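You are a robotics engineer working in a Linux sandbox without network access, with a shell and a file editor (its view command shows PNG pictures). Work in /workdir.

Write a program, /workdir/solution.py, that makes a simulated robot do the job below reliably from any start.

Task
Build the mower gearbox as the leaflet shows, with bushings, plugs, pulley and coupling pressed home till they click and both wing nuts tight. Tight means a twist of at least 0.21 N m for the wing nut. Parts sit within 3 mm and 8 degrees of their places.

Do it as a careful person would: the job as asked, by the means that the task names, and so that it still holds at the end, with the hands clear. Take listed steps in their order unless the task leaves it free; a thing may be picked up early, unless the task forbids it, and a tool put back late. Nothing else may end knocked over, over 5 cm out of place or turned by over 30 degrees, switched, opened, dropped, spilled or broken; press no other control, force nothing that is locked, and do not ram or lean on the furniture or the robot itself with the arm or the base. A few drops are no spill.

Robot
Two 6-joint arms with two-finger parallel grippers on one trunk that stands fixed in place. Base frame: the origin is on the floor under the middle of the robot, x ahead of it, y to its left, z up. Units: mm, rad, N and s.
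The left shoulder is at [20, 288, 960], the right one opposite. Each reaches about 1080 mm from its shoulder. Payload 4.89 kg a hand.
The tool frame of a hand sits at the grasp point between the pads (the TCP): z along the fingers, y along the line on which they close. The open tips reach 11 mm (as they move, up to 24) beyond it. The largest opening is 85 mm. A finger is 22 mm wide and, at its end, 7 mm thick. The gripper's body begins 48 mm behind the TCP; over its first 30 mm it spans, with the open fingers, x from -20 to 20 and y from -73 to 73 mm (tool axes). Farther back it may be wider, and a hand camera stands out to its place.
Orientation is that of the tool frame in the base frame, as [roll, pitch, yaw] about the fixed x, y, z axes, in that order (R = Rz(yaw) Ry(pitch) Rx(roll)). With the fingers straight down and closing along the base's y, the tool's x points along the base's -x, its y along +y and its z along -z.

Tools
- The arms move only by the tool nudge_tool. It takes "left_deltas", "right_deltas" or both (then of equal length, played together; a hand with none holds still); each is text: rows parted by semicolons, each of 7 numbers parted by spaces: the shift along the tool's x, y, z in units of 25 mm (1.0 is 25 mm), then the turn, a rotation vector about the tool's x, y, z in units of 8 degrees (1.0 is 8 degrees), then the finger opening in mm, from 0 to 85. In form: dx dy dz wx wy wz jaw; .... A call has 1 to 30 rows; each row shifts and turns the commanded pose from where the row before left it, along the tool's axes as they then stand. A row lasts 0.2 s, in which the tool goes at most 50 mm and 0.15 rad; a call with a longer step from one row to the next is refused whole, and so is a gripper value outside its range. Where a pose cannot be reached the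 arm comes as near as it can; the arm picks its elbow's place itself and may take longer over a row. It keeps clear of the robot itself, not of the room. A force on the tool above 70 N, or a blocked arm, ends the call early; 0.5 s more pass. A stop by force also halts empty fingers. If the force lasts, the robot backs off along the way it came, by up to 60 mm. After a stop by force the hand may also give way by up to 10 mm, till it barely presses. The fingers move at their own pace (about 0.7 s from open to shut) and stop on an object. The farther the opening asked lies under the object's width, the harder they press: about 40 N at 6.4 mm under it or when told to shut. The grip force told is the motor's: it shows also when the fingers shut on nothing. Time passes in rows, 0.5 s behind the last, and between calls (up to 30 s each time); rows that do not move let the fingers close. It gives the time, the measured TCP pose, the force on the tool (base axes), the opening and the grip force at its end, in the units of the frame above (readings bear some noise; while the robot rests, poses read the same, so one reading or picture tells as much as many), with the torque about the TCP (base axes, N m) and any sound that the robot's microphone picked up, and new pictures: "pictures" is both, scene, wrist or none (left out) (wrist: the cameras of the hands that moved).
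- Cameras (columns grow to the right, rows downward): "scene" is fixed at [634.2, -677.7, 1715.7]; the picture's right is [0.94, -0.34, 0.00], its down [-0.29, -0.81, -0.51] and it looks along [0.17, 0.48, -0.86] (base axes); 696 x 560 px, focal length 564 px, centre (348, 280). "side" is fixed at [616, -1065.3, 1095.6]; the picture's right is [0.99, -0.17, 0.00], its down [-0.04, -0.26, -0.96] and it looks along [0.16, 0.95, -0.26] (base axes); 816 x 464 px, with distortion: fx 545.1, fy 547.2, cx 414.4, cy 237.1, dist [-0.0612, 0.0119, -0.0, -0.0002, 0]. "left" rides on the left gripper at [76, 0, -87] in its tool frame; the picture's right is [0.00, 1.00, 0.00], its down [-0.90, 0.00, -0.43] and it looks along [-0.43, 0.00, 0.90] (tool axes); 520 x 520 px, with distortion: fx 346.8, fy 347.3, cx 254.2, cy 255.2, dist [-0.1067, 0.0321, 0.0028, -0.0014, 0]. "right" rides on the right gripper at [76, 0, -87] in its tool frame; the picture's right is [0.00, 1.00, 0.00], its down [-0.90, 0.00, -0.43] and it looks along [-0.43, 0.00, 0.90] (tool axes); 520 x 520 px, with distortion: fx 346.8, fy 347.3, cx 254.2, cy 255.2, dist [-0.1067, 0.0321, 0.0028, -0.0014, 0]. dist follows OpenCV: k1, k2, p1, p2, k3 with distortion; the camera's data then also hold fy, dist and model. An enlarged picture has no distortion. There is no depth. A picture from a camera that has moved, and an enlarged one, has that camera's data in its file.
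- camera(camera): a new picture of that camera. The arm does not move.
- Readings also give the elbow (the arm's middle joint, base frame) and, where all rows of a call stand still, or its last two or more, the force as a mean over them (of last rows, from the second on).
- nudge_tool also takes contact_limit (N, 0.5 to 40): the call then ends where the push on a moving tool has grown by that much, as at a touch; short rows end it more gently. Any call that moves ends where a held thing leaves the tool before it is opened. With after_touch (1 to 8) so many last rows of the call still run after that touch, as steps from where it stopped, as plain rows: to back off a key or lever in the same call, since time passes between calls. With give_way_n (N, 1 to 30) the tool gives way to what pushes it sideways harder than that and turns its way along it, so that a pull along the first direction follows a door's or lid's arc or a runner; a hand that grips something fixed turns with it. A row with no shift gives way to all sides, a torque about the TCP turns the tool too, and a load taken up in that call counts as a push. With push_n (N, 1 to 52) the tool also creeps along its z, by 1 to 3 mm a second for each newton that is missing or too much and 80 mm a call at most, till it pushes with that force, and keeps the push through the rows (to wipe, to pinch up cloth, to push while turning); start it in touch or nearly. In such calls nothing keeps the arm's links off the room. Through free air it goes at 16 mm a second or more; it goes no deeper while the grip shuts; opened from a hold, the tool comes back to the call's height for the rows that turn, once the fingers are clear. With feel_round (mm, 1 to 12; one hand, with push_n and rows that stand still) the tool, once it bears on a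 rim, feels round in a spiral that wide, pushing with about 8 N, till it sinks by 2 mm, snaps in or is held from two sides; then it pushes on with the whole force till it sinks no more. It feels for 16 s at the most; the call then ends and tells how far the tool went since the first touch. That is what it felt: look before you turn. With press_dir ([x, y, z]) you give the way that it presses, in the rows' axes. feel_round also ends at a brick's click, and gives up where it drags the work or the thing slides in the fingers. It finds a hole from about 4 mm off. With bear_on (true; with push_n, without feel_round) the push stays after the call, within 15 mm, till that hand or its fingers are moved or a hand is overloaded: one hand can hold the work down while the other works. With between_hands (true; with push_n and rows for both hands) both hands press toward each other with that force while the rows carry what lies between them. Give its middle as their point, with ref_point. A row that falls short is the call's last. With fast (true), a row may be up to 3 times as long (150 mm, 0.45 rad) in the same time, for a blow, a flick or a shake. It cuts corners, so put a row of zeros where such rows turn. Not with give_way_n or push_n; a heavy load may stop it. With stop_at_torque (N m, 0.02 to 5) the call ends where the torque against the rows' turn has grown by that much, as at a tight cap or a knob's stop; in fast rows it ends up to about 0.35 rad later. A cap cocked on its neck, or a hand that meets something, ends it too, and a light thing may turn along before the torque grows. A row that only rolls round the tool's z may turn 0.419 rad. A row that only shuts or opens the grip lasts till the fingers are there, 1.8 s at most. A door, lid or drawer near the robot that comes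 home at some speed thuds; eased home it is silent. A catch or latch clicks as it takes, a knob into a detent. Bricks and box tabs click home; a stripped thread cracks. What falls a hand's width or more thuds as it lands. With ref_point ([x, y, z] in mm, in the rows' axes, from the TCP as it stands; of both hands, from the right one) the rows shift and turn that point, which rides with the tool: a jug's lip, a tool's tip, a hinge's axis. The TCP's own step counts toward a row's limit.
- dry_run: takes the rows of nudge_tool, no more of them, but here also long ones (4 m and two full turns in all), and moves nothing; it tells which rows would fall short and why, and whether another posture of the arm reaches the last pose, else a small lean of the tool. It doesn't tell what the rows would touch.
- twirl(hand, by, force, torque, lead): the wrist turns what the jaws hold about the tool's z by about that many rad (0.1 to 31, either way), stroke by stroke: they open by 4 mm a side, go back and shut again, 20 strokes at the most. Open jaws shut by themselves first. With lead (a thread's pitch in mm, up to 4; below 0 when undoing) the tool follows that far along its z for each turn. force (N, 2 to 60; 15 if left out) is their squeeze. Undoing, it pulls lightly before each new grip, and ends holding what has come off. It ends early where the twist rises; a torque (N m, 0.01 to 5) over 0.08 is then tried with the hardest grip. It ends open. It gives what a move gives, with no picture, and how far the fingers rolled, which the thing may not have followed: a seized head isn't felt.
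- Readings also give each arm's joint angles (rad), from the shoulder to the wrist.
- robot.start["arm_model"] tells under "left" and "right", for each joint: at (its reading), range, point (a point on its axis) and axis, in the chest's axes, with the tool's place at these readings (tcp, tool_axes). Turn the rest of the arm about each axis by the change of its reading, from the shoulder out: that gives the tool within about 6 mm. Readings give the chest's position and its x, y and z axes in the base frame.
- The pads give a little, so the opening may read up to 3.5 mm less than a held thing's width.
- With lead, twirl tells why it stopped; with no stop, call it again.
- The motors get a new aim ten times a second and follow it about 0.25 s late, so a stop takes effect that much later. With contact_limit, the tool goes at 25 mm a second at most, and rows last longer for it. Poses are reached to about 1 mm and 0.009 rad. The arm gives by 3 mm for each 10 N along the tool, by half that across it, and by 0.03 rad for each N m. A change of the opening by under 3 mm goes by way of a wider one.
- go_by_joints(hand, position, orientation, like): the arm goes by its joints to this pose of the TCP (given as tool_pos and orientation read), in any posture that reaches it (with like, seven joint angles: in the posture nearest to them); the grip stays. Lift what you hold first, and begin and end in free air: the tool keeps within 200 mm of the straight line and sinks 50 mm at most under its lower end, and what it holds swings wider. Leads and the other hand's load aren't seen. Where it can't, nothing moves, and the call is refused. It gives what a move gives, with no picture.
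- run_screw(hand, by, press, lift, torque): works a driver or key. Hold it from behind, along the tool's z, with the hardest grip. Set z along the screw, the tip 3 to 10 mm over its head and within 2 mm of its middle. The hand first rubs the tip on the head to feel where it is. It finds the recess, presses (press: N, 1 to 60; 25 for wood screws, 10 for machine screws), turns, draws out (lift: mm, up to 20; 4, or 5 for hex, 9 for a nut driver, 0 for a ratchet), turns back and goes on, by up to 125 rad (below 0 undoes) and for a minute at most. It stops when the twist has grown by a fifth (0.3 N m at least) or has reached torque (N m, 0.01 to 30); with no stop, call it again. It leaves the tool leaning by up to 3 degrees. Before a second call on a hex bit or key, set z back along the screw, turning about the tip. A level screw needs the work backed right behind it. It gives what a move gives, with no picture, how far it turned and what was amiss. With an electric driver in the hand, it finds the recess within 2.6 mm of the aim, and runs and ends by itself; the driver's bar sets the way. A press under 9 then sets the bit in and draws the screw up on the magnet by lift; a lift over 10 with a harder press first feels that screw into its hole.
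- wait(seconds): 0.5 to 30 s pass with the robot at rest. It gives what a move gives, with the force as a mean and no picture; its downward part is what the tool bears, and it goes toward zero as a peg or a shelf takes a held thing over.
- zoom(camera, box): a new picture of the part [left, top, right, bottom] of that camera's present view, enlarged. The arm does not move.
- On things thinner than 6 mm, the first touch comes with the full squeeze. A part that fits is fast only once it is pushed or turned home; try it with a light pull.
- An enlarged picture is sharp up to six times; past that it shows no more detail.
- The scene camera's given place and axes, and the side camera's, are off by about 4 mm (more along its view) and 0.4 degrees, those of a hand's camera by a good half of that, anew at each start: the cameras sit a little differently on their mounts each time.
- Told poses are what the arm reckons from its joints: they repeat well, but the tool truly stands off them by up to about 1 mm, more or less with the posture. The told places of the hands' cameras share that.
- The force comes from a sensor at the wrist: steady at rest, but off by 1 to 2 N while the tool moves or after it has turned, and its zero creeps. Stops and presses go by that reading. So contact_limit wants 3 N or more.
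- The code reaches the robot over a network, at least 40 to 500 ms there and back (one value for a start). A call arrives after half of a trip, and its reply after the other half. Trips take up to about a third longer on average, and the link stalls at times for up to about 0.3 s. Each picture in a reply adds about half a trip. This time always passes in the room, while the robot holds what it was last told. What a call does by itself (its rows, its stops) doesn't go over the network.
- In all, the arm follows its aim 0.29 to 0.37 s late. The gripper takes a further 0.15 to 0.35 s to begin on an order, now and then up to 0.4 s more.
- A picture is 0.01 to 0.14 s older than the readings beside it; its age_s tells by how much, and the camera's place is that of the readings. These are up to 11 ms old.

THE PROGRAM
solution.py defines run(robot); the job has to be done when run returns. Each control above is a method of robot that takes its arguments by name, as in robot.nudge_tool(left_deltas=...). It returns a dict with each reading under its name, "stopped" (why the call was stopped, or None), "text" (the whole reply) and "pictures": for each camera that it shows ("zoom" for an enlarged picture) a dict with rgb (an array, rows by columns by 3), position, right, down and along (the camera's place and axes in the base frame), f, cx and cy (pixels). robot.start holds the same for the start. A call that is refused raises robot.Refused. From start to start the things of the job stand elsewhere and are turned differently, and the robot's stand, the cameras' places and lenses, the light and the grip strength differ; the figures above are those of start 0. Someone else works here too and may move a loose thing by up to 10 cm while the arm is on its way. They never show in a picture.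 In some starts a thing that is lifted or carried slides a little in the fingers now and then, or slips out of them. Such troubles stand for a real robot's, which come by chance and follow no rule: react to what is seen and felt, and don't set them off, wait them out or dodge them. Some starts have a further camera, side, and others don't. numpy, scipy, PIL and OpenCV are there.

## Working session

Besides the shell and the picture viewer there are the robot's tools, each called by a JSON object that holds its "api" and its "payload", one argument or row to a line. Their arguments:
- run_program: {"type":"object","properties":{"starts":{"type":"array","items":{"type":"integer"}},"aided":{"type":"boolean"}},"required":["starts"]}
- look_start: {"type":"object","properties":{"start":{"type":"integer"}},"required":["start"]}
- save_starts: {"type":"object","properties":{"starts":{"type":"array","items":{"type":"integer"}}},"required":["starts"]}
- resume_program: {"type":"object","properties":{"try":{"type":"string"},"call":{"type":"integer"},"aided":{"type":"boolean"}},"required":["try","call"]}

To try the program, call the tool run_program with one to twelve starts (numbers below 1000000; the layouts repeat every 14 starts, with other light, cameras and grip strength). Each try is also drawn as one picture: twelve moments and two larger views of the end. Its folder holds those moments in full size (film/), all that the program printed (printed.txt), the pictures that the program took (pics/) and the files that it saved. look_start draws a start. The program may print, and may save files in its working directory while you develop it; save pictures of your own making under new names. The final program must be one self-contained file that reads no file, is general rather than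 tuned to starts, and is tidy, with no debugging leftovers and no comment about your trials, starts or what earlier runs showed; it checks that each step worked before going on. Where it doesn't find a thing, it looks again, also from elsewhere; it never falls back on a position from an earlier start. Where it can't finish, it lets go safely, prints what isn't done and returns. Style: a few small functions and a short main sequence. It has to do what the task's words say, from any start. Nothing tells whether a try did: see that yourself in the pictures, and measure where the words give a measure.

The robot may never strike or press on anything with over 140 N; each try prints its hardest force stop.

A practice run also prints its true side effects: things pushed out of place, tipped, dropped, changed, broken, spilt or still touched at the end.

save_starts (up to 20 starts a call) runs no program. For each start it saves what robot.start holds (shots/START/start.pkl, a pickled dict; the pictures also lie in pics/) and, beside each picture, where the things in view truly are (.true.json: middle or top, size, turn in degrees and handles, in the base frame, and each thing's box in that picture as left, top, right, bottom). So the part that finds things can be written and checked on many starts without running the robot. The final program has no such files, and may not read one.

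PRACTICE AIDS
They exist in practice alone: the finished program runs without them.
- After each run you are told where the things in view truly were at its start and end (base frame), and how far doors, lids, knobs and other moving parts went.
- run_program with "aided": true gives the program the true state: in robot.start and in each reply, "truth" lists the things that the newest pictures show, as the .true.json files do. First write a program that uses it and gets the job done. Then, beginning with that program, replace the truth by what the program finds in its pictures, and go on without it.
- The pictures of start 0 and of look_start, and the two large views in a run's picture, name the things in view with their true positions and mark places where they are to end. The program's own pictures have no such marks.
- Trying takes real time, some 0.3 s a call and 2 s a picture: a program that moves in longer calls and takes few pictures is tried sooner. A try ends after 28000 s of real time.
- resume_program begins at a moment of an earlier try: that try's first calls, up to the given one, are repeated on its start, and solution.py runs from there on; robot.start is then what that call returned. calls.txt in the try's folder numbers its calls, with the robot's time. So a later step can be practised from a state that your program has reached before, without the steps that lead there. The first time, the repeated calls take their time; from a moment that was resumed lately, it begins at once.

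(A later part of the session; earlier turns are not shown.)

{"api": "run_program", "payload": {
  "starts": [300,301,302,303,304,305,306,307],
  "aided": true
}}

```text
start 300: the program ran to its end; ended at 594 s after 204 calls; force stops 0; side effects: none; picture: runs/034_start300/film.png
truly, at the start (base frame, mm): pinion shaft middle [704.0, -305.0, 782.0], turned -179.0 degrees; output gear shaft middle [933.0, -241.0, 782.0], turned 161.0 degrees; axle pin middle [951.0, -406.0, 779.0], turned -85.0 degrees; double gear middle [680.0, 10.0, 750.0], turned -7.0 degrees; spacer ring middle [821.0, -194.0, 745.0], turned 166.0 degrees; axle pin middle [955.0, -450.0, 779.0], turned -85.0 degrees; double gear middle [811.0, -253.0, 750.0], turned -85.0 degrees; spacer ring middle [731.0, -233.0, 745.0], turned -69.0 degrees; fiber gasket middle [914.0, 240.0, 755.0], turned -91.0 degrees; gearbox cover middle [771.0, 240.0, 764.0], turned -87.0 degrees; flanged bushing middle [679.0, -171.0, 750.0], turned -60.0 degrees; flanged bushing middle [936.0, 95.0, 750.0], turned -117.0 degrees; flanged bushing middle [938.0, 46.0, 750.0], turned 138.0 degrees; flanged bushing middle [948.0, -57.0, 750.0], turned -116.0 degrees; wing nut middle [645.0, -229.0, 749.0], turned -85.0 degrees; grease plug middle [635.0, -53.0, 747.0], turned 149.0 degrees
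truly, at the end (base frame, mm): pinion shaft middle [836.0, 5.0, 798.0], turned -179.0 degrees; output gear shaft middle [829.0, -83.0, 793.0], turned -177.0 degrees; axle pin middle [891.0, -125.0, 755.0], turned -21.0 degrees; double gear middle [840.0, -34.0, 788.0], turned -3.0 degrees; spacer ring middle [807.0, -185.0, 745.0], turned 150.0 degrees; axle pin middle [826.0, -196.0, 745.0], turned 109.0 degrees; double gear middle [820.0, -140.0, 790.0], turned -82.0 degrees; spacer ring middle [731.0, -233.0, 745.0], turned -69.0 degrees; fiber gasket middle [837.0, 26.0, 775.0], turned -66.0 degrees; gearbox cover middle [771.0, 240.0, 764.0], turned -87.0 degrees; flanged bushing middle [679.0, -171.0, 750.0], turned -60.0 degrees; flanged bushing middle [936.0, 95.0, 750.0], turned -117.0 degrees; flanged bushing middle [938.0, 46.0, 750.0], turned 138.0 degrees; flanged bushing middle [948.0, -57.0, 750.0], turned -116.0 degrees; wing nut middle [645.0, -229.0, 749.0], turned -85.0 degrees; grease plug middle [635.0, -53.0, 747.0], turned 149.0 degrees
 
 283 DROP gear 12 15 
 319 CASE gear 43 46 [838.0 -35.0 788.0] -6.0 7 
 319 plan output(932.0 -240.8 740.0 y-1 t0 s0.60) right [0.0 -0.0] [0.0 0.0] (10.0 6.5 -1) seat 
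 334 close output(932.8 -240.4 740.1 y-1 t0 s0.63) [0.8 0.4 0.2] v47
 334 plan output(932.8 -240.4 740.1 y-1 t0 s0.63) right [0.0 -0.0] [0.0 0.0] (10.0 6.5 -1) seat 
 341 picked 10.1 10.0 [-0.0 0.2 -0.4] 
 341 DROP output 10 14 
 369 CASE output 49 52 [813.0 -101.0 796.0] 162.0 38 
 369 plan pinion(703.5 -304.7 740.0 y1 t0 s0.59) right [0.0 -0.0] [0.0 0.0] (10.0 6.5 -1) seat 
 374 close pinion(704.3 -304.2 740.0 y1 t0 s0.64) [0.8 0.5 -0.0] v53
 374 plan pinion(704.3 -304.2 740.0 y1 t0 s0.64) right [0.0 -0.0] [0.0 0.0] (10.0 6.5 -1) seat 
 380 picked 10.1 10.0 [0.1 0.6 -0.4] 
 380 DROP pinion 18 22 
 413 CASE pinion 54 57 [704.0 -305.0 782.0] -179.0 0 
 413 plan pin(955.2 -447.2 746.1 y-85 t0 s1.00) right [60.0 -0.0] [60.0 -0.0] (10.0 6.5 -1) seat 
 418 close pin(955.0 -448.9 746.1 y-87 t0 s0.78) [-0.2 -1.7 0.0] v58
 418 plan pin(955.0 -448.9 746.1 y-87 t0 s0.78) right [60.0 -0.0] [60.0 -0.0] (10.0 6.5 -1) seat 
 424 picked 10.1 10.0 [0.0 -0.3 0.5] 
 424 DROP pin 14 23 
 455 CASE pin 60 63 [826.0 -196.0 745.0] 109.0 90 
 455 plan gear(809.8 -252.6 740.0 y5 t0 s0.58) right [15.0 -0.0] [15.0 0.0] (34.0 6.5 0) seat 
 458 close gear(809.7 -256.9 740.1 y7 t0 s0.67) [-0.2 -4.4 0.1] v64
 458 plan gear(809.7 -256.9 740.1 y7 t0 s0.67) right [15.0 -0.0] [15.0 0.0] (34.3 6.5 0) seat 
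 466 picked 34.4 34.3 [0.5 0.4 -1.0] 
 466 DROP gear 8 16 
 495 CASE gear 66 69 [820.0 -140.0 790.0] -82.0 0 
 495 plan gasket(911.9 239.8 754.3 y89 t0 s0.63) left [88.8 -0.0] [89.9 -0.0] (9.7 6.5 4.2) seat 
 508 close gasket(913.9 240.5 754.2 y89 t0 s0.83) [2.0 0.7 -0.1] v70
 508 plan gasket(913.9 240.5 754.2 y89 t0 s0.83) left [88.8 -0.0] [89.9 0.0] (9.7 6.5 4.2) seat 
 515 picked 9.7 9.7 [0.7 -0.6 -0.8] 
 515 DROP gasket 12 19 
 558 CASE gasket 72 75 [837.0 26.0 775.0] -66.0 25 
 558 plan cover(770.4 240.8 740.1 y-87 t0 s0.68) left [-266.8 5.0] [-90.1 5.0] (22.0 6.5 -1) seat 
 563 close cover(770.5 240.7 740.2 y-87 t0 s0.70) [0.1 -0.1 0.2] v76
 563 plan cover(770.5 240.7 740.2 y-87 t0 s0.70) left [-266.8 5.0] [-90.1 5.0] (22.0 6.5 -1) seat 
 569 picked 22.1 22.0 [0.2 -0.0 0.2] 
 569 DROP cover 27 32 
   stop: stopped in row 7 (left hand): the held thing left the tool; the commanded pose is now the measured one [774.07 225.63 833.82] w 0.0
 594 CASE cover 78 81 [771.0 240.0 764.0] -87.0 0

start 301: the program ran to its end; ended at 636 s after 202 calls; force stops 0; side effects: none; picture: runs/034_start301/film.png
truly, at the start (base frame, mm): pinion shaft middle [667.0, -229.0, 782.0], turned -143.0 degrees; output gear shaft middle [955.0, -531.0, 782.0], turned -16.0 degrees; axle pin middle [982.0, -376.0, 779.0], turned -109.0 degrees; double gear middle [938.0, -55.0, 750.0], turned 106.0 degrees; spacer ring middle [944.0, 93.0, 745.0], turned -35.0 degrees; axle pin middle [968.0, -417.0, 779.0], turned -109.0 degrees; double gear middle [848.0, -508.0, 750.0], turned 32.0 degrees; spacer ring middle [945.0, -132.0, 745.0], turned -71.0 degrees; fiber gasket middle [925.0, 237.0, 755.0], turned -97.0 degrees; gearbox cover middle [771.0,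 272.0, 764.0], turned -84.0 degrees; flanged bushing middle [662.0, 197.0, 750.0], turned 7.0 degrees; flanged bushing middle [679.0, -89.0, 750.0], turned 84.0 degrees; flanged bushing middle [665.0, 91.0, 750.0], turned 134.0 degrees; flanged bushing middle [930.0, -175.0, 750.0], turned 58.0 degrees; wing nut middle [724.0, -318.0, 749.0], turned 6.0 degrees; grease plug middle [684.0, -6.0, 747.0], turned 45.0 degrees
truly, at the end (base frame, mm): pinion shaft middle [865.0, 40.0, 782.0], turned 85.0 degrees; output gear shaft middle [797.0, -288.0, 763.0], turned -136.0 degrees; axle pin middle [840.0, -74.0, 786.0], turned -134.0 degrees; double gear middle [827.0, -30.0, 784.0], turned 99.0 degrees; spacer ring middle [944.0, 93.0, 745.0], turned -35.0 degrees; axle pin middle [902.0, -235.0, 773.0], turned -108.0 degrees; double gear middle [701.0, -129.0, 750.0], turned -25.0 degrees; spacer ring middle [945.0, -132.0, 745.0], turned -71.0 degrees; fiber gasket middle [874.0, 60.0, 769.0], turned -100.0 degrees; gearbox cover middle [785.0, 117.0, 785.0], turned -96.0 degrees; flanged bushing middle [662.0, 197.0, 750.0], turned 7.0 degrees; flanged bushing middle [679.0, -89.0, 750.0], turned 84.0 degrees; flanged bushing middle [665.0, 91.0, 750.0], turned 134.0 degrees; flanged bushing middle [930.0, -175.0, 750.0], turned 58.0 degrees; wing nut middle [724.0, -318.0, 749.0], turned 6.0 degrees; grease plug middle [684.0, -6.0, 747.0], turned 45.0 degrees
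plan pin(983.0 -375.2 746.0 y-110 t0 s0.78) right [30.0 5.0] [30.0 5.0] (10.0 6.5 -1) seat 
 306 picked 9.9 10.0 [0.9 -0.2 -0.2] 
 306 DROP pin 17 21 
 340 CASE pin 43 46 [840.0 -74.0 786.0] -134.0 30 
 340 plan output(955.4 -531.2 740.0 y2 t0 s0.61) right [45.0 5.0] [45.0 5.0] (10.0 6.5 -1) seat 
 347 close output(955.5 -530.8 740.1 y2 t0 s0.71) [0.1 0.4 0.2] v47
 347 plan output(955.5 -530.8 740.1 y2 t0 s0.71) right [45.0 5.0] [45.0 5.0] (10.0 6.5 -1) seat 
 355 picked 9.9 10.0 [-0.6 -0.2 -0.8] 
 355 DROP output 19 25 
 389 CASE output 49 52 [797.0 -288.0 763.0] -136.0 62 
 389 plan pinion(667.1 -228.5 740.0 y7 t0 s0.57) right [30.0 -0.0] [30.0 0.0] (10.0 6.5 -1) seat 
 393 close pinion(667.7 -228.6 740.0 y7 t0 s0.67) [0.6 -0.0 -0.0] v53
 393 plan pinion(667.7 -228.6 740.0 y7 t0 s0.67) right [30.0 -0.0] [30.0 0.0] (10.0 6.5 -1) seat 
 401 picked 9.9 10.0 [-0.1 0.1 -0.5] 
 401 DROP pinion 14 20 
 433 CASE pinion 54 57 [667.0 -229.0 782.0] -143.0 0 
 433 plan pin(966.6 -416.3 746.0 y-109 t0 s1.00) right [15.0 5.0] [15.0 5.0] (10.0 6.5 -1) seat 
 439 close pin(968.9 -417.0 746.0 y-113 t0 s0.70) [2.3 -0.7 -0.0] v58
 439 plan pin(968.9 -417.0 746.0 y-113 t0 s0.70) right [15.0 5.0] [15.0 5.0] (10.0 6.5 -1) seat 
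 446 picked 9.7 10.0 [0.1 0.5 -0.1] 
 446 DROP pin 11 24 
 479 CASE pin 60 63 [902.0 -235.0 773.0] -108.0 0 
 479 plan gear(848.6 -508.1 740.0 y32 t0 s0.55) right [45.0 -0.0] [45.0 -0.0] (33.7 6.5 0) seat 
 485 close gear(849.1 -508.1 740.0 y32 t0 s0.71) [0.5 0.0 0.0] v64
 485 plan gear(849.1 -508.1 740.0 y32 t0 s0.71) right [45.0 -0.0] [45.0 0.0] (33.7 6.5 0) seat 
 493 picked 34.1 33.7 [-0.1 -0.2 -0.2] 
 493 DROP gear 21 25 
 526 CASE gear 66 69 [701.0 -129.0 750.0] -25.0 0 
 526 plan cover(771.9 272.0 740.2 y-84 t0 s0.68) left [-84.4 5.0] [-90.0 5.0] (22.0 6.5 -1) seat 
 538 close cover(771.9 271.9 740.3 y-84 t0 s0.69) [-0.0 -0.1 0.1] v70
 538 plan cover(771.9 271.9 740.3 y-84 t0 s0.69) left [-84.4 5.0] [-90.0 5.0] (22.0 6.5 -1) seat 
 545 picked 22.0 22.0 [0.3 0.1 -0.4] 
 545 DROP cover 10 21 
 576 CASE cover 72 75 [785.0 117.0 785.0] -96.0 16 
 576 plan gasket(924.3 237.6 754.0 y83 t0 s0.74) left [-96.9 -0.0] [-90.0 -0.0] (9.7 6.5 4.0) seat 
 580 close gasket(925.4 237.2 754.2 y83 t0 s0.82) [1.1 -0.4 0.3] v76
 580 plan gasket(925.4 237.2 754.2 y83 t0 s0.82) left [-97.2 -0.0] [-90.0 -0.0] (9.7 6.5 4.0) seat 
 588 picked 9.7 9.7 [0.9 0.0 0.3] 
 588 DROP gasket 10 19 
 635 CASE gasket 78 81 [874.0 60.0 769.0] -100.0 19

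start 302: the program ran to its end; ended at 685 s after 214 calls; force stops 0; side effects: none; picture: runs/034_start302/film.png
truly, at the start (base frame, mm): pinion shaft middle [740.0, -461.0, 782.0], turned 93.0 degrees; output gear shaft middle [915.0, -151.0, 782.0], turned 162.0 degrees; axle pin middle [860.0, -402.0, 779.0], turned -88.0 degrees; double gear middle [663.0, -79.0, 750.0], turned -92.0 degrees; spacer ring middle [972.0, -73.0, 745.0], turned -2.0 degrees; axle pin middle [862.0, -446.0, 779.0], turned -88.0 degrees; double gear middle [1097.0, -342.0, 750.0], turned -27.0 degrees; spacer ring middle [677.0, -251.0, 745.0], turned -80.0 degrees; fiber gasket middle [933.0, 247.0, 755.0], turned -85.0 degrees; gearbox cover middle [777.0, 274.0, 764.0], turned -93.0 degrees; flanged bushing middle [663.0, 278.0, 750.0], turned -89.0 degrees; flanged bushing middle [960.0, 50.0, 750.0], turned -177.0 degrees; flanged bushing middle [728.0, -69.0, 750.0], turned -56.0 degrees; flanged bushing middle [755.0, -230.0, 750.0], turned 173.0 degrees; wing nut middle [751.0, -316.0, 749.0], turned -88.0 degrees; grease plug middle [652.0, 104.0, 747.0], turned -32.0 degrees
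truly, at the end (base frame, mm): pinion shaft middle [824.0, -60.0, 790.0], turned -63.0 degrees; output gear shaft middle [891.0, -250.0, 768.0], turned -96.0 degrees; axle pin middle [839.0, -64.0, 786.0], turned -77.0 degrees; double gear middle [834.0, -28.0, 784.0], turned -80.0 degrees; spacer ring middle [972.0, -73.0, 745.0], turned -2.0 degrees; axle pin middle [820.0, -115.0, 786.0], turned -127.0 degrees; double gear middle [968.0, -198.0, 750.0], turned -32.0 degrees; spacer ring middle [677.0, -251.0, 745.0], turned -80.0 degrees; fiber gasket middle [838.0, -22.0, 829.0], turned -88.0 degrees; gearbox cover middle [829.0, 24.0, 808.0], turned 110.0 degrees; flanged bushing middle [663.0, 278.0, 750.0], turned -89.0 degrees; flanged bushing middle [960.0, 50.0, 750.0], turned -177.0 degrees; flanged bushing middle [728.0, -69.0, 750.0], turned -56.0 degrees; flanged bushing middle [755.0, -230.0, 750.0], turned 173.0 degrees; wing nut middle [751.0, -316.0, 749.0], turned -88.0 degrees; grease plug middle [652.0, 104.0, 747.0], turned -32.0 degrees
.3 0.1] v40
 292 plan gear(1096.1 -342.1 740.1 y-28 t0 s0.69) right [15.0 35.0] [15.0 35.0] (34.2 6.5 0) seat 
 300 picked 34.0 34.2 [0.2 0.2 0.3] 
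 300 DROP gear 12 26 
 338 CASE gear 42 45 [828.0 -36.0 784.0] -89.0 0 
 338 plan pin(859.8 -403.0 746.1 y-88 t0 s1.00) right [0.0 -0.0] [0.0 -0.0] (9.9 6.5 -1) seat 
 353 close pin(861.0 -402.1 746.1 y-89 t0 s0.74) [1.2 0.9 0.0] v46
 353 plan pin(861.0 -402.1 746.1 y-89 t0 s0.74) right [0.0 -0.0] [0.0 -0.0] (9.9 6.5 -1) seat 
 360 picked 10.0 9.9 [0.8 0.6 0.2] 
 360 DROP pin 17 22 
 398 CASE pin 48 51 [830.0 -60.0 786.0] -91.0 31 
 398 plan output(915.1 -151.6 740.0 y0 t0 s0.69) right [0.0 -0.0] [0.0 -0.0] (10.0 6.5 -1) seat 
 414 close output(915.7 -151.8 740.2 y0 t0 s0.67) [0.5 -0.2 0.2] v52
 414 plan output(915.7 -151.8 740.2 y0 t0 s0.67) right [0.0 -0.0] [0.0 0.0] (10.0 6.5 -1) seat 
 421 picked 10.0 10.0 [1.1 0.1 0.4] 
 421 DROP output 6 12 
 451 CASE output 54 57 [889.0 -254.0 768.0] -78.0 93 
 451 plan pinion(739.7 -460.8 740.0 y3 t0 s0.71) right [-30.0 -0.0] [-30.0 -0.0] (10.0 6.5 -1) seat 
 456 close pinion(739.6 -461.5 740.0 y3 t0 s0.61) [-0.0 -0.7 0.0] v58
 456 plan pinion(739.6 -461.5 740.0 y3 t0 s0.61) right [-30.0 -0.0] [-30.0 0.0] (10.0 6.5 -1) seat 
 463 picked 9.7 10.0 [0.4 -0.6 -0.1] 
 463 DROP pinion 19 27 
 502 CASE pinion 60 63 [814.0 -42.0 800.0] -12.0 86 
 502 plan pin(861.0 -447.0 746.1 y-88 t0 s1.00) right [0.0 -0.0] [0.0 -0.0] (9.9 6.5 -1) seat 
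 517 close pin(862.3 -446.7 746.1 y-89 t0 s0.72) [1.3 0.3 0.0] v64
 517 plan pin(862.3 -446.7 746.1 y-89 t0 s0.72) right [0.0 -0.0] [0.0 -0.0] (9.9 6.5 -1) seat 
 524 picked 10.0 9.9 [0.0 0.2 0.4] 
 524 DROP pin 16 22 
 556 CASE pin 66 69 [820.0 -115.0 786.0] -127.0 30 
 556 plan cover(777.4 273.2 740.1 y87 t0 s0.54) left [87.0 5.0] [-90.2 5.0] (22.0 6.5 -1) seat 
 568 close cover(777.3 273.2 740.1 y87 t0 s0.66) [-0.1 -0.0 0.0] v70
 568 plan cover(777.3 273.2 740.1 y87 t0 s0.66) left [87.0 5.0] [-90.2 5.0] (22.0 6.5 -1) seat 
 574 picked 21.9 22.0 [-0.8 0.4 0.1] 
 574 DROP cover 25 31 
 624 CASE cover 72 75 [845.0 30.0 800.0] 107.0 26 
 624 plan gasket(933.3 248.6 753.7 y-85 t0 s0.59) left [-265.0 -0.0] [89.8 0.0] (9.7 6.5 4.1) seat 
 630 close gasket(933.1 246.7 753.9 y-85 t0 s0.75) [-0.2 -1.9 0.2] v76
 630 plan gasket(933.1 246.7 753.9 y-85 t0 s0.75) left [-265.1 -0.0] [89.8 0.0] (9.7 6.5 4.1) seat 
 637 picked 9.7 9.7 [-0.1 -0.5 0.2] 
 637 DROP gasket 15 20 
 684 CASE gasket 78 81 [838.0 -22.0 829.0] -88.0 13

start 303: the program ran to its end; ended at 571 s after 203 calls; force stops 0; side effects: none; picture: runs/034_start303/film.png
truly, at the start (base frame, mm): pinion shaft middle [864.0, -225.0, 782.0], turned -132.0 degrees; output gear shaft middle [764.0, -377.0, 782.0], turned 142.0 degrees; axle pin middle [996.0, -351.0, 779.0], turned -112.0 degrees; double gear middle [715.0, -532.0, 750.0], turned -118.0 degrees; spacer ring middle [757.0, -190.0, 745.0], turned -86.0 degrees; axle pin middle [979.0, -391.0, 779.0], turned -112.0 degrees; double gear middle [676.0, -222.0, 750.0], turned 159.0 degrees; spacer ring middle [646.0, 23.0, 745.0], turned -160.0 degrees; fiber gasket middle [932.0, 253.0, 755.0], turned -90.0 degrees; gearbox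 cover middle [728.0, 234.0, 764.0], turned 52.0 degrees; flanged bushing middle [978.0, 105.0, 750.0], turned 167.0 degrees; flanged bushing middle [947.0, -135.0, 750.0], turned 70.0 degrees; flanged bushing middle [735.0, -303.0, 750.0], turned -125.0 degrees; flanged bushing middle [954.0, -51.0, 750.0], turned -161.0 degrees; wing nut middle [684.0, -34.0, 749.0], turned -56.0 degrees; grease plug middle [639.0, -15.0, 747.0], turned 120.0 degrees
truly, at the end (base frame, mm): pinion shaft middle [835.0, -34.0, 798.0], turned -131.0 degrees; output gear shaft middle [757.0, -285.0, 764.0], turned 43.0 degrees; axle pin middle [839.0, -85.0, 779.0], turned 9.0 degrees; double gear middle [803.0, -203.0, 750.0], turned -113.0 degrees; spacer ring middle [757.0, -190.0, 745.0], turned -86.0 degrees; axle pin middle [991.0, -235.0, 745.0], turned -24.0 degrees; double gear middle [710.0, -39.0, 754.0], turned -61.0 degrees; spacer ring middle [646.0, 23.0, 745.0], turned -160.0 degrees; fiber gasket middle [902.0, 122.0, 756.0], turned -79.0 degrees; gearbox cover middle [794.0, 77.0, 785.0], turned 7.0 degrees; flanged bushing middle [978.0, 105.0, 750.0], turned 167.0 degrees; flanged bushing middle [947.0, -135.0, 750.0], turned 70.0 degrees; flanged bushing middle [735.0, -303.0, 750.0], turned -125.0 degrees; flanged bushing middle [954.0, -51.0, 750.0], turned -161.0 degrees; wing nut middle [684.0, -34.0, 749.0], turned -57.0 degrees; grease plug middle [639.0, -15.0, 747.0], turned 120.0 degrees
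-350.4 746.0 y-112 t0 s0.66) right [-15.0 10.0] [-15.0 10.0] (10.0 6.5 -1) seat 
 268 picked 10.0 10.0 [-0.7 -0.1 0.6] 
 268 DROP pin 15 22 
 296 CASE pin 42 45 [839.0 -85.0 779.0] 9.0 90 
 296 plan output(762.6 -377.6 740.0 y-2 t0 s0.64) right [-60.0 -0.0] [-60.0 -0.0] (10.0 6.5 -1) seat 
 301 close output(763.5 -377.4 740.1 y-2 t0 s0.72) [0.9 0.2 0.1] v46
 301 plan output(763.5 -377.4 740.1 y-2 t0 s0.72) right [-60.0 -0.0] [-60.0 -0.0] (10.0 6.5 -1) seat 
 307 picked 10.0 10.0 [0.7 -0.0 0.2] 
 307 DROP output 8 18 
 337 CASE output 48 51 [804.0 -300.0 764.0] 147.0 62 
 337 plan pin(976.2 -391.6 746.0 y-112 t0 s1.00) right [45.0 5.0] [45.0 5.0] (10.0 6.5 -1) seat 
 341 close pin(978.6 -391.3 746.0 y-109 t0 s0.77) [2.4 0.3 -0.0] v52
 341 plan pin(978.6 -391.3 746.0 y-109 t0 s0.77) right [45.0 5.0] [45.0 5.0] (10.0 6.5 -1) seat 
 347 picked 10.0 10.0 [0.5 0.3 0.5] 
 347 DROP pin 11 21 
 376 CASE pin 54 57 [991.0 -235.0 745.0] -24.0 90 
 376 plan gear(713.4 -532.7 740.0 y-28 t0 s0.54) right [-45.0 -0.0] [-30.0 0.0] (34.1 6.5 0) seat 
 382 close gear(714.7 -532.4 740.1 y-28 t0 s0.69) [1.3 0.2 0.1] v58
 382 plan gear(714.7 -532.4 740.1 y-28 t0 s0.69) right [-45.0 -0.0] [-30.0 0.0] (34.1 6.5 0) seat 
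 388 picked 34.0 34.1 [-0.4 0.5 0.1] 
 388 DROP gear 17 28 
 419 CASE gear 60 63 [803.0 -203.0 750.0] -113.0 0 
 419 plan pinion(861.7 -225.0 740.0 y-12 t0 s0.53) right [45.0 -0.0] [45.0 0.0] (10.0 6.5 -1) seat 
 422 close pinion(862.4 -225.2 740.0 y-12 t0 s0.60) [0.7 -0.1 -0.0] v64
 422 plan pinion(862.4 -225.2 740.0 y-12 t0 s0.60) right [45.0 -0.0] [45.0 0.0] (10.0 6.5 -1) seat 
 428 picked 10.0 10.0 [-0.1 -0.2 0.6] 
 428 DROP pinion 12 17 
 457 CASE pinion 65 68 [864.0 -225.0 782.0] -132.0 0 
 457 plan gasket(926.4 249.4 753.7 y-90 t0 s0.54) left [-270.0 -0.0] [90.0 0.0] (9.7 6.5 3.2) seat 
 470 close gasket(931.9 252.2 753.4 y-90 t0 s0.77) [5.5 2.8 -0.3] v69
 470 plan gasket(931.9 252.2 753.4 y-90 t0 s0.77) left [-269.8 -0.0] [90.0 0.0] (9.7 6.5 3.2) seat 
 476 picked 9.6 9.7 [-0.3 -0.2 -0.4] 
 476 DROP gasket 9 20 
 519 CASE gasket 71 74 [897.0 121.0 754.0] -71.0 0 
 519 plan cover(727.3 233.5 739.4 y52 t0 s0.56) left [52.1 5.0] [-90.0 5.1] (22.0 6.5 -1) seat 
 523 close cover(727.4 233.5 739.5 y52 t0 s0.76) [0.1 -0.0 0.1] v75
 523 plan cover(727.4 233.5 739.5 y52 t0 s0.76) left [52.0 5.0] [-90.0 5.1] (22.0 6.5 -1) seat 
 529 picked 22.0 22.0 [0.1 -0.1 -0.4] 
 529 DROP cover 17 26 
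 571 CASE cover 77 80 [794.0 77.0 785.0] 7.0 30

start 304: the program ran to its end; ended at 606 s after 209 calls; force stops 0; side effects: none; picture: runs/034_start304/film.png
truly, at the start (base frame, mm): pinion shaft middle [1087.0, -414.0, 782.0], turned 2.0 degrees; output gear shaft middle [831.0, -372.0, 782.0], turned -20.0 degrees; axle pin middle [969.0, -277.0, 779.0], turned -83.0 degrees; double gear middle [725.0, -160.0, 750.0], turned 142.0 degrees; spacer ring middle [961.0, -38.0, 745.0], turned -37.0 degrees; axle pin middle [974.0, -320.0, 779.0], turned -83.0 degrees; double gear middle [960.0, -422.0, 750.0], turned 158.0 degrees; spacer ring middle [629.0, -35.0, 745.0], turned 125.0 degrees; fiber gasket middle [932.0, 213.0, 755.0], turned -83.0 degrees; gearbox cover middle [756.0, 284.0, 764.0], turned 76.0 degrees; flanged bushing middle [828.0, -289.0, 750.0], turned 91.0 degrees; flanged bushing middle [870.0, -217.0, 750.0], turned -140.0 degrees; flanged bushing middle [717.0, 105.0, 750.0], turned 99.0 degrees; flanged bushing middle [665.0, -272.0, 750.0], turned 77.0 degrees; wing nut middle [678.0, -58.0, 749.0], turned 178.0 degrees; grease plug middle [765.0, 121.0, 747.0], turned 132.0 degrees
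truly, at the end (base frame, mm): pinion shaft middle [997.0, -74.0, 756.0], turned 103.0 degrees; output gear shaft middle [816.0, -301.0, 763.0], turned 156.0 degrees; axle pin middle [822.0, -64.0, 786.0], turned -155.0 degrees; double gear middle [828.0, -33.0, 784.0], turned 137.0 degrees; spacer ring middle [961.0, -38.0, 745.0], turned -37.0 degrees; axle pin middle [913.0, -156.0, 745.0], turned -5.0 degrees; double gear middle [828.0, -104.0, 784.0], turned 154.0 degrees; spacer ring middle [629.0, -35.0, 745.0], turned 125.0 degrees; fiber gasket middle [826.0, -12.0, 800.0], turned -84.0 degrees; gearbox cover middle [803.0, 122.0, 771.0], turned -31.0 degrees; flanged bushing middle [838.0, -295.0, 752.0], turned 99.0 degrees; flanged bushing middle [870.0, -217.0, 750.0], turned -140.0 degrees; flanged bushing middle [717.0, 105.0, 750.0], turned 99.0 degrees; flanged bushing middle [665.0, -272.0, 750.0], turned 77.0 degrees; wing nut middle [678.0, -58.0, 749.0], turned 178.0 degrees; grease plug middle [765.0, 121.0, 747.0], turned 132.0 degrees
69.3 -276.9 746.1 y-81 t0 s0.64) right [15.0 5.0] [15.0 5.0] (10.0 6.5 -1) seat 
 280 picked 10.0 10.0 [0.3 -0.2 0.4] 
 280 DROP pin 13 17 
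 324 CASE pin 43 46 [822.0 -64.0 786.0] -155.0 30 
 324 plan gear(959.9 -422.3 740.0 y-22 t0 s0.49) right [15.0 -0.0] [15.0 -0.0] (34.7 6.5 0) seat 
 330 close gear(960.7 -422.0 740.1 y-22 t0 s0.59) [0.8 0.3 0.1] v47
 330 plan gear(960.7 -422.0 740.1 y-22 t0 s0.59) right [15.0 -0.0] [15.0 -0.0] (34.7 6.5 0) seat 
 337 picked 34.4 34.7 [0.6 0.1 -0.1] 
 337 DROP gear 16 22 
 367 CASE gear 49 52 [828.0 -33.0 784.0] 137.0 0 
 367 plan pinion(1086.5 -415.2 740.0 y2 t0 s0.45) right [0.0 30.0] [0.0 30.0] (10.0 6.5 -1) seat 
 374 close pinion(1087.3 -414.7 740.0 y2 t0 s0.57) [0.8 0.4 -0.0] v53
 374 plan pinion(1087.3 -414.7 740.0 y2 t0 s0.57) right [0.0 30.0] [0.0 30.0] (10.0 6.5 -1) seat 
 380 picked 10.0 10.0 [-0.1 -0.4 0.3] 
 380 DROP pinion 18 28 
    heard: thud
 417 CASE pinion 55 58 [997.0 -74.0 756.0] 103.0 95 
 417 plan pin(974.7 -322.4 746.1 y-83 t0 s1.00) right [0.0 5.0] [0.0 5.0] (10.0 6.5 -1) seat 
 433 close pin(974.9 -320.8 746.1 y-83 t0 s0.71) [0.3 1.7 -0.0] v59
 433 plan pin(974.9 -320.8 746.1 y-83 t0 s0.71) right [0.0 5.0] [0.0 5.0] (10.0 6.5 -1) seat 
 439 picked 10.0 10.0 [0.2 0.1 0.3] 
 439 DROP pin 10 20 
 468 CASE pin 61 64 [913.0 -156.0 745.0] -5.0 90 
 468 plan output(832.0 -373.0 740.0 y-3 t0 s0.56) right [30.0 -0.0] [30.0 0.0] (10.0 6.5 -1) seat 
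 473 close output(832.4 -372.4 740.1 y-3 t0 s0.67) [0.4 0.6 0.1] v65
 473 plan output(832.4 -372.4 740.1 y-3 t0 s0.67) right [30.0 -0.0] [30.0 0.0] (10.0 6.5 -1) seat 
 479 picked 10.0 10.0 [-0.0 -0.2 -0.6] 
 479 DROP output 9 17 
 508 CASE output 67 70 [816.0 -301.0 763.0] 156.0 62 
 508 plan cover(756.8 283.6 740.3 y76 t0 s0.75) left [75.8 5.0] [-90.1 5.0] (22.0 6.5 -1) seat 
 519 close cover(756.8 283.4 740.4 y76 t0 s0.69) [-0.0 -0.3 0.0] v71
 519 plan cover(756.8 283.4 740.4 y76 t0 s0.69) left [75.8 5.0] [-90.1 5.0] (22.0 6.5 -1) seat 
 524 picked 22.0 22.0 [-0.1 0.1 0.1] 
 524 DROP cover 17 30 
 553 CASE cover 73 76 [813.0 122.0 771.0] -23.0 4 
 553 plan gasket(934.9 211.2 754.1 y-83 t0 s0.73) left [-82.6 -0.0] [-90.1 -0.0] (9.7 6.5 4.2) seat 
 558 close gasket(932.9 212.8 754.4 y-83 t0 s0.83) [-2.0 1.6 0.4] v77
 558 plan gasket(932.9 212.8 754.4 y-83 t0 s0.83) left [-82.8 -0.0] [-90.1 -0.0] (9.7 6.5 4.2) seat 
 565 picked 9.6 9.7 [-0.5 0.6 -0.9] 
 565 DROP gasket 13 18 
 606 CASE gasket 79 82 [826.0 -12.0 800.0] -84.0 27

start 305: the program ran to its end; ended at 674 s after 224 calls; force stops 0; side effects: none; picture: runs/034_start305/film.png
truly, at the start (base frame, mm): pinion shaft middle [715.0, -386.0, 782.0], turned -101.0 degrees; output gear shaft middle [969.0, -284.0, 782.0], turned -86.0 degrees; axle pin middle [925.0, -429.0, 779.0], turned -89.0 degrees; double gear middle [949.0, -72.0, 750.0], turned 135.0 degrees; spacer ring middle [634.0, -403.0, 745.0], turned -41.0 degrees; axle pin middle [926.0, -472.0, 779.0], turned -89.0 degrees; double gear middle [804.0, -468.0, 750.0], turned 180.0 degrees; spacer ring middle [667.0, -535.0, 745.0], turned -161.0 degrees; fiber gasket middle [937.0, 206.0, 755.0], turned -98.0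 degrees; gearbox cover middle [759.0, 255.0, 764.0], turned -88.0 degrees; flanged bushing middle [687.0, 0.0, 750.0], turned 169.0 degrees; flanged bushing middle [747.0, -252.0, 750.0], turned 57.0 degrees; flanged bushing middle [946.0, 16.0, 750.0], turned -66.0 degrees; flanged bushing middle [954.0, -157.0, 750.0], turned 172.0 degrees; wing nut middle [719.0, -308.0, 749.0], turned -157.0 degrees; grease plug middle [657.0, 155.0, 747.0], turned -105.0 degrees
truly, at the end (base frame, mm): pinion shaft middle [837.0, 58.0, 779.0], turned 100.0 degrees; output gear shaft middle [818.0, -87.0, 795.0], turned -117.0 degrees; axle pin middle [850.0, -52.0, 779.0], turned -11.0 degrees; double gear middle [824.0, -2.0, 784.0], turned 177.0 degrees; spacer ring middle [634.0, -403.0, 745.0], turned -41.0 degrees; axle pin middle [877.0, -268.0, 773.0], turned -81.0 degrees; double gear middle [816.0, -256.0, 750.0], turned 164.0 degrees; spacer ring middle [667.0, -535.0, 745.0], turned -161.0 degrees; fiber gasket middle [872.0, -49.0, 784.0], turned -123.0 degrees; gearbox cover middle [836.0, -21.0, 832.0], turned -100.0 degrees; flanged bushing middle [687.0, 0.0, 750.0], turned 169.0 degrees; flanged bushing middle [747.0, -252.0, 750.0], turned 57.0 degrees; flanged bushing middle [949.0, 17.0, 750.0], turned -65.0 degrees; flanged bushing middle [954.0, -157.0, 750.0], turned 172.0 degrees; wing nut middle [719.0, -308.0, 749.0], turned -157.0 degrees; grease plug middle [657.0, 155.0, 747.0], turned -105.0 degrees

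 328 plan pin(926.2 -471.9 745.9 y-90 t0 s0.77) right [0.0 -0.0] [0.0 0.0] (9.9 6.5 -1) seat 
 334 picked 9.9 9.9 [-0.5 0.4 -0.8] 
 334 DROP pin 11 24 
 362 CASE pin 48 51 [877.0 -268.0 773.0] -81.0 0 
 362 plan output(969.1 -282.7 740.0 y4 t0 s0.62) right [-15.0 5.0] [-15.0 5.0] (10.0 6.5 -1) seat 
 366 close output(969.5 -283.0 740.0 y4 t0 s0.69) [0.4 -0.3 0.0] v52
 366 plan output(969.5 -283.0 740.0 y4 t0 s0.69) right [-15.0 5.0] [-15.0 5.0] (10.0 6.5 -1) seat 
 371 picked 9.9 10.0 [-0.5 -0.3 0.8] 
 371 DROP output 13 17 
 398 CASE output 54 57 [827.0 -109.0 798.0] -89.0 0 
 398 plan gear(947.9 -71.0 740.0 y45 t0 s0.63) right [15.0 10.0] [15.0 10.0] (34.8 6.5 0) seat 
 402 close gear(948.3 -70.9 740.0 y45 t0 s0.68) [0.5 0.1 -0.0] v58
 402 plan gear(948.3 -70.9 740.0 y45 t0 s0.68) right [15.0 10.0] [15.0 10.0] (34.8 6.5 0) seat 
 408 picked 34.4 34.8 [0.0 -0.6 0.3] 
 408 DROP gear 13 17 
 452 CASE gear 60 63 [821.0 -67.0 803.0] -176.0 62 
 452 plan gear(803.2 -467.8 740.0 y-0 t0 s0.60) right [30.0 -0.0] [30.0 0.0] (34.8 6.5 0) seat 
 458 close gear(804.1 -467.7 740.0 y-0 t0 s0.71) [0.9 0.1 -0.0] v64
 458 plan gear(804.1 -467.7 740.0 y-0 t0 s0.71) right [30.0 -0.0] [30.0 0.0] (34.8 6.5 0) seat 
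 464 picked 34.4 34.8 [0.9 -0.0 0.6] 
 464 DROP gear 18 25 
 500 CASE gear 66 69 [828.0 -7.0 784.0] -177.0 180 
 500 plan pinion(714.1 -386.0 740.0 y-11 t0 s0.60) right [0.0 -0.0] [0.0 0.0] (10.0 6.5 -1) seat 
 511 close pinion(714.8 -385.8 740.0 y-11 t0 s0.68) [0.7 0.2 -0.0] v70
 511 plan pinion(714.8 -385.8 740.0 y-11 t0 s0.68) right [0.0 -0.0] [0.0 0.0] (10.0 6.5 -1) seat 
 517 picked 9.6 10.0 [0.2 0.2 -0.3] 
 517 DROP pinion 19 24 
 570 CASE pinion 72 75 [827.0 58.0 779.0] 112.0 142 
 570 plan gasket(935.0 207.3 753.7 y82 t0 s0.62) left [-97.8 -0.0] [-90.1 -0.0] (9.7 6.5 3.5) seat 
 575 close gasket(936.6 206.6 753.6 y82 t0 s0.82) [1.6 -0.7 -0.1] v76
 575 plan gasket(936.6 206.6 753.6 y82 t0 s0.82) left [-98.0 -0.0] [-90.1 -0.0] (9.7 6.5 3.5) seat 
 581 picked 9.6 9.7 [0.2 0.3 -0.2] 
 581 DROP gasket 14 18 
 623 CASE gasket 78 81 [837.0 -33.0 825.0] -87.0 14 
 623 plan cover(758.6 255.0 739.6 y-88 t0 s0.62) left [-87.7 5.0] [-90.1 5.0] (22.0 6.5 -1) seat 
 627 close cover(758.7 255.1 739.7 y-88 t0 s0.70) [0.1 0.1 0.1] v82
 627 plan cover(758.7 255.1 739.7 y-88 t0 s0.70) left [-87.7 5.0] [-90.1 5.0] (22.0 6.5 -1) seat 
 633 picked 22.0 22.0 [-0.4 0.1 0.5] 
 633 DROP cover 16 21 
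 674 CASE cover 84 87 [836.0 -21.0 832.0] -100.0 31

start 306: the program ran to its end; ended at 590 s after 209 calls; force stops 0; side effects: none; picture: runs/034_start306/film.png
truly, at the start (base frame, mm): pinion shaft middle [657.0, -15.0, 782.0], turned -54.0 degrees; output gear shaft middle [692.0, -218.0, 782.0], turned 65.0 degrees; axle pin middle [944.0, -351.0, 779.0], turned -89.0 degrees; double gear middle [820.0, -220.0, 750.0], turned -89.0 degrees; spacer ring middle [723.0, -404.0, 745.0], turned 133.0 degrees; axle pin middle [945.0, -395.0, 779.0], turned -89.0 degrees; double gear middle [754.0, -572.0, 750.0], turned -140.0 degrees; spacer ring middle [849.0, -276.0, 745.0], turned -48.0 degrees; fiber gasket middle [924.0, 232.0, 755.0], turned -93.0 degrees; gearbox cover middle [745.0, 191.0, 764.0], turned -85.0 degrees; flanged bushing middle [640.0, 130.0, 750.0], turned 42.0 degrees; flanged bushing middle [647.0, 201.0, 750.0], turned 73.0 degrees; flanged bushing middle [940.0, 6.0, 750.0], turned 11.0 degrees; flanged bushing middle [833.0, -446.0, 750.0], turned 160.0 degrees; wing nut middle [748.0, -119.0, 749.0], turned 94.0 degrees; grease plug middle [942.0, 85.0, 747.0], turned -112.0 degrees
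truly, at the end (base frame, mm): pinion shaft middle [635.0, 35.0, 754.0], turned 104.0 degrees; output gear shaft middle [1027.0, -129.0, 768.0], turned 87.0 degrees; axle pin middle [821.0, -64.0, 786.0], turned -103.0 degrees; double gear middle [869.0, -157.0, 776.0], turned -128.0 degrees; spacer ring middle [723.0, -404.0, 745.0], turned 133.0 degrees; axle pin middle [835.0, -64.0, 779.0], turned -178.0 degrees; double gear middle [805.0, -230.0, 750.0], turned -135.0 degrees; spacer ring middle [849.0, -276.0, 745.0], turned -48.0 degrees; fiber gasket middle [835.0, 51.0, 769.0], turned -114.0 degrees; gearbox cover middle [702.0, -20.0, 764.0], turned -104.0 degrees; flanged bushing middle [640.0, 130.0, 750.0], turned 42.0 degrees; flanged bushing middle [647.0, 201.0, 750.0], turned 73.0 degrees; flanged bushing middle [940.0, 6.0, 750.0], turned 11.0 degrees; flanged bushing middle [833.0, -446.0, 750.0], turned 160.0 degrees; wing nut middle [748.0, -119.0, 749.0], turned 94.0 degrees; grease plug middle [942.0, 85.0, 747.0], turned -112.0 degrees
ear(819.9 -219.1 740.0 y1 t0 s0.66) right [30.0 -0.0] [30.0 0.0] (34.8 6.5 0) seat 
 273 picked 34.3 34.8 [0.1 0.1 0.6] 
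 273 DROP gear 8 15 
 300 CASE gear 43 46 [820.0 -141.0 790.0] -84.0 0 
 300 plan gear(753.5 -572.2 740.0 y40 t0 s0.61) right [-60.0 -0.0] [-60.0 0.0] (34.5 6.5 0) seat 
 306 close gear(753.9 -571.9 740.0 y39 t0 s0.69) [0.3 0.3 0.0] v47
 306 plan gear(753.9 -571.9 740.0 y39 t0 s0.69) right [-60.0 -0.0] [-60.0 0.0] (34.5 6.5 0) seat 
 314 picked 34.3 34.5 [0.2 -0.2 0.4] 
 314 DROP gear 17 28 
 343 CASE gear 49 52 [805.0 -230.0 750.0] -135.0 0 
 343 plan pinion(656.4 -13.9 740.0 y6 t0 s0.58) right [-60.0 -0.0] [-60.0 0.0] (9.9 6.5 -1) seat 
 347 close pinion(656.9 -13.9 740.0 y6 t0 s0.64) [0.5 0.0 -0.0] v53
 347 plan pinion(656.9 -13.9 740.0 y6 t0 s0.64) right [-60.0 -0.0] [-60.0 0.0] (9.9 6.5 -1) seat 
 353 picked 10.1 9.9 [-0.0 0.3 -0.5] 
 353 DROP pinion 8 14 
 381 CASE pinion 55 58 [673.0 3.0 754.0] -102.0 103 
 381 plan output(691.9 -217.2 740.0 y-7 t0 s0.61) right [-15.0 -0.0] [-15.0 -0.0] (10.0 6.5 -1) seat 
 385 close output(692.3 -217.2 740.1 y-7 t0 s0.73) [0.4 0.1 0.1] v59
 385 plan output(692.3 -217.2 740.1 y-7 t0 s0.73) right [-15.0 -0.0] [-15.0 -0.0] (10.0 6.5 -1) seat 
 391 picked 10.1 10.0 [-0.2 -0.1 -0.4] 
 391 DROP output 9 13 
 441 CASE output 61 64 [1027.0 -129.0 768.0] 87.0 95 
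 441 plan pin(945.2 -396.6 746.0 y-89 t0 s1.00) right [-15.0 -0.0] [-15.0 -0.0] (9.9 6.5 -1) seat 
 446 close pin(945.1 -394.5 746.0 y-89 t0 s0.71) [-0.1 2.1 0.0] v65
 446 plan pin(945.1 -394.5 746.0 y-89 t0 s0.71) right [-15.0 -0.0] [-15.0 -0.0] (9.9 6.5 -1) seat 
 451 picked 10.1 9.9 [0.2 0.3 -0.0] 
 451 DROP pin 16 21 
 481 CASE pin 67 70 [835.0 -64.0 779.0] -178.0 90 
 481 plan gasket(921.7 232.8 754.0 y87 t0 s0.76) left [87.4 -0.0] [90.0 0.0] (9.7 6.5 3.6) seat 
 494 close gasket(924.3 232.2 753.8 y87 t0 s0.81) [2.6 -0.6 -0.1] v71
 494 plan gasket(924.3 232.2 753.8 y87 t0 s0.81) left [87.2 -0.0] [90.0 0.0] (9.7 6.5 3.6) seat 
 500 picked 9.6 9.7 [-0.8 0.4 -0.6] 
 500 DROP gasket 15 19 
 541 CASE gasket 73 76 [822.0 59.0 769.0] -101.0 22 
 541 plan cover(745.6 191.8 739.6 y-85 t0 s0.70) left [-84.8 5.0] [-90.0 5.0] (22.0 6.5 -1) seat 
 544 close cover(745.3 191.8 739.7 y-85 t0 s0.68) [-0.3 0.0 0.1] v77
 544 plan cover(745.3 191.8 739.7 y-85 t0 s0.68) left [-84.8 5.0] [-90.0 5.0] (22.0 6.5 -1) seat 
 550 picked 22.1 22.0 [0.4 -0.8 -0.3] 
 550 DROP cover 11 18 
 590 CASE cover 79 82 [702.0 -20.0 764.0] -104.0 179

start 307: the program ran to its end; ended at 627 s after 215 calls; force stops 0; side effects: none; picture: runs/034_start307/film.png
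truly, at the start (base frame, mm): pinion shaft middle [907.0, -562.0, 782.0], turned 70.0 degrees; output gear shaft middle [963.0, -59.0, 782.0], turned -91.0 degrees; axle pin middle [910.0, -424.0, 779.0], turned -87.0 degrees; double gear middle [780.0, -332.0, 750.0], turned -135.0 degrees; spacer ring middle [763.0, -421.0, 745.0], turned 22.0 degrees; axle pin middle [912.0, -468.0, 779.0], turned -87.0 degrees; double gear middle [816.0, -483.0, 750.0], turned 82.0 degrees; spacer ring middle [964.0, -236.0, 745.0], turned 140.0 degrees; fiber gasket middle [948.0, 203.0, 755.0], turned -65.0 degrees; gearbox cover middle [725.0, 231.0, 764.0], turned 1.0 degrees; flanged bushing middle [713.0, -233.0, 750.0], turned -37.0 degrees; flanged bushing middle [712.0, -33.0, 750.0], turned 146.0 degrees; flanged bushing middle [714.0, -173.0, 750.0], turned -179.0 degrees; flanged bushing middle [746.0, 112.0, 750.0], turned -77.0 degrees; wing nut middle [633.0, -207.0, 749.0], turned 81.0 degrees; grease plug middle [804.0, 83.0, 747.0], turned 155.0 degrees
truly, at the end (base frame, mm): pinion shaft middle [916.0, -34.0, 754.0], turned -2.0 degrees; output gear shaft middle [1000.0, -331.0, 763.0], turned 83.0 degrees; axle pin middle [1020.0, -234.0, 745.0], turned -5.0 degrees; double gear middle [819.0, -193.0, 790.0], turned -123.0 degrees; spacer ring middle [763.0, -421.0, 745.0], turned 22.0 degrees; axle pin middle [841.0, -137.0, 779.0], turned 168.0 degrees; double gear middle [827.0, -193.0, 811.0], turned 80.0 degrees; spacer ring middle [992.0, -465.0, 745.0], turned 131.0 degrees; fiber gasket middle [874.0, -76.0, 772.0], turned -78.0 degrees; gearbox cover middle [788.0, 40.0, 775.0], turned 50.0 degrees; flanged bushing middle [713.0, -233.0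, 750.0], turned -37.0 degrees; flanged bushing middle [709.0, -35.0, 751.0], turned 145.0 degrees; flanged bushing middle [714.0, -173.0, 750.0], turned -179.0 degrees; flanged bushing middle [746.0, 112.0, 750.0], turned -77.0 degrees; wing nut middle [633.0, -207.0, 749.0], turned 81.0 degrees; grease plug middle [804.0, 83.0, 747.0], turned 155.0 degrees
an pin(910.8 -424.4 746.0 y-88 t0 s0.81) right [-30.0 -0.0] [-30.0 0.0] (10.0 6.5 -1) seat 
 303 picked 9.4 10.0 [-0.1 0.1 0.0] 
 303 DROP pin 12 21 
 334 CASE pin 45 48 [1000.0 -227.0 745.0] 3.0 90 
 334 plan pin(911.8 -469.6 746.0 y-87 t0 s1.00) right [60.0 -0.0] [60.0 -0.0] (10.0 6.5 -1) seat 
 339 close pin(912.8 -468.2 746.0 y-88 t0 s0.80) [1.0 1.4 0.0] v49
 339 plan pin(912.8 -468.2 746.0 y-88 t0 s0.80) right [60.0 -0.0] [60.0 -0.0] (10.0 6.5 -1) seat 
 345 picked 9.4 10.0 [-0.2 0.5 -0.0] 
 345 DROP pin 15 21 
 375 CASE pin 51 54 [853.0 -145.0 779.0] -5.0 90 
 375 plan pinion(907.8 -563.2 740.0 y10 t0 s0.65) right [-45.0 -0.0] [-45.0 0.0] (10.0 6.5 -1) seat 
 382 close pinion(907.8 -563.0 740.0 y10 t0 s0.65) [0.1 0.2 -0.0] v55
 382 plan pinion(907.8 -563.0 740.0 y10 t0 s0.65) right [-45.0 -0.0] [-45.0 0.0] (10.0 6.5 -1) seat 
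 388 picked 10.1 10.0 [0.3 -0.1 0.2] 
 388 DROP pinion 20 29 
 436 CASE pinion 57 60 [965.0 -101.0 754.0] -63.0 103 
 436 plan output(964.5 -58.9 740.0 y-1 t0 s0.59) right [0.0 20.0] [0.0 20.0] (10.0 6.5 -1) seat 
 440 close output(963.8 -58.5 740.1 y-1 t0 s0.69) [-0.7 0.4 0.1] v61
 440 plan output(963.8 -58.5 740.1 y-1 t0 s0.69) right [0.0 20.0] [0.0 20.0] (10.0 6.5 -1) seat 
 447 picked 10.1 10.0 [0.6 -0.2 0.1] 
 447 DROP output 7 16 
 474 CASE output 63 65 [1000.0 -331.0 763.0] 83.0 62 
 474 plan gear(817.2 -483.8 740.0 y-8 t0 s0.61) right [-30.0 -0.0] [-30.0 -0.0] (34.6 6.5 0) seat 
 478 close gear(816.7 -483.4 740.0 y-8 t0 s0.70) [-0.5 0.4 -0.0] v66
 478 plan gear(816.7 -483.4 740.0 y-8 t0 s0.70) right [-30.0 -0.0] [-30.0 0.0] (34.6 6.5 0) seat 
 486 picked 34.3 34.6 [-0.4 -0.6 0.0] 
 486 DROP gear 14 23 
 515 CASE gear 68 71 [827.0 -193.0 811.0] 80.0 0 
 515 plan cover(725.4 231.1 740.0 y1 t0 s0.70) right [1.2 10.0] [89.8 10.0] (22.0 6.5 -1) seat 
 521 close cover(726.0 231.1 739.8 y1 t0 s0.77) [0.6 0.1 -0.1] v72
 521 plan cover(726.0 231.1 739.8 y1 t0 s0.77) right [1.1 10.0] [89.8 10.0] (22.0 6.5 -1) seat 
 527 picked 22.0 22.0 [0.1 0.1 0.8] 
 527 DROP cover 13 24 
 563 CASE cover 74 77 [788.0 40.0 775.0] 50.0 6 
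 563 plan gasket(946.2 204.8 753.8 y-66 t0 s0.66) left [-245.9 -0.0] [89.8 -0.0] (9.7 6.5 3.7) seat 
 568 close gasket(948.9 202.8 753.9 y-66 t0 s0.82) [2.7 -2.0 0.1] v78
 568 plan gasket(948.9 202.8 753.9 y-66 t0 s0.82) left [-245.5 -0.0] [89.8 -0.0] (9.7 6.5 3.7) seat 
 574 picked 9.1 9.7 [0.0 -0.1 -0.7] 
 574 DROP gasket 14 19 
 626 CASE gasket 80 83 [874.0 -76.0 772.0] -78.0 24
```

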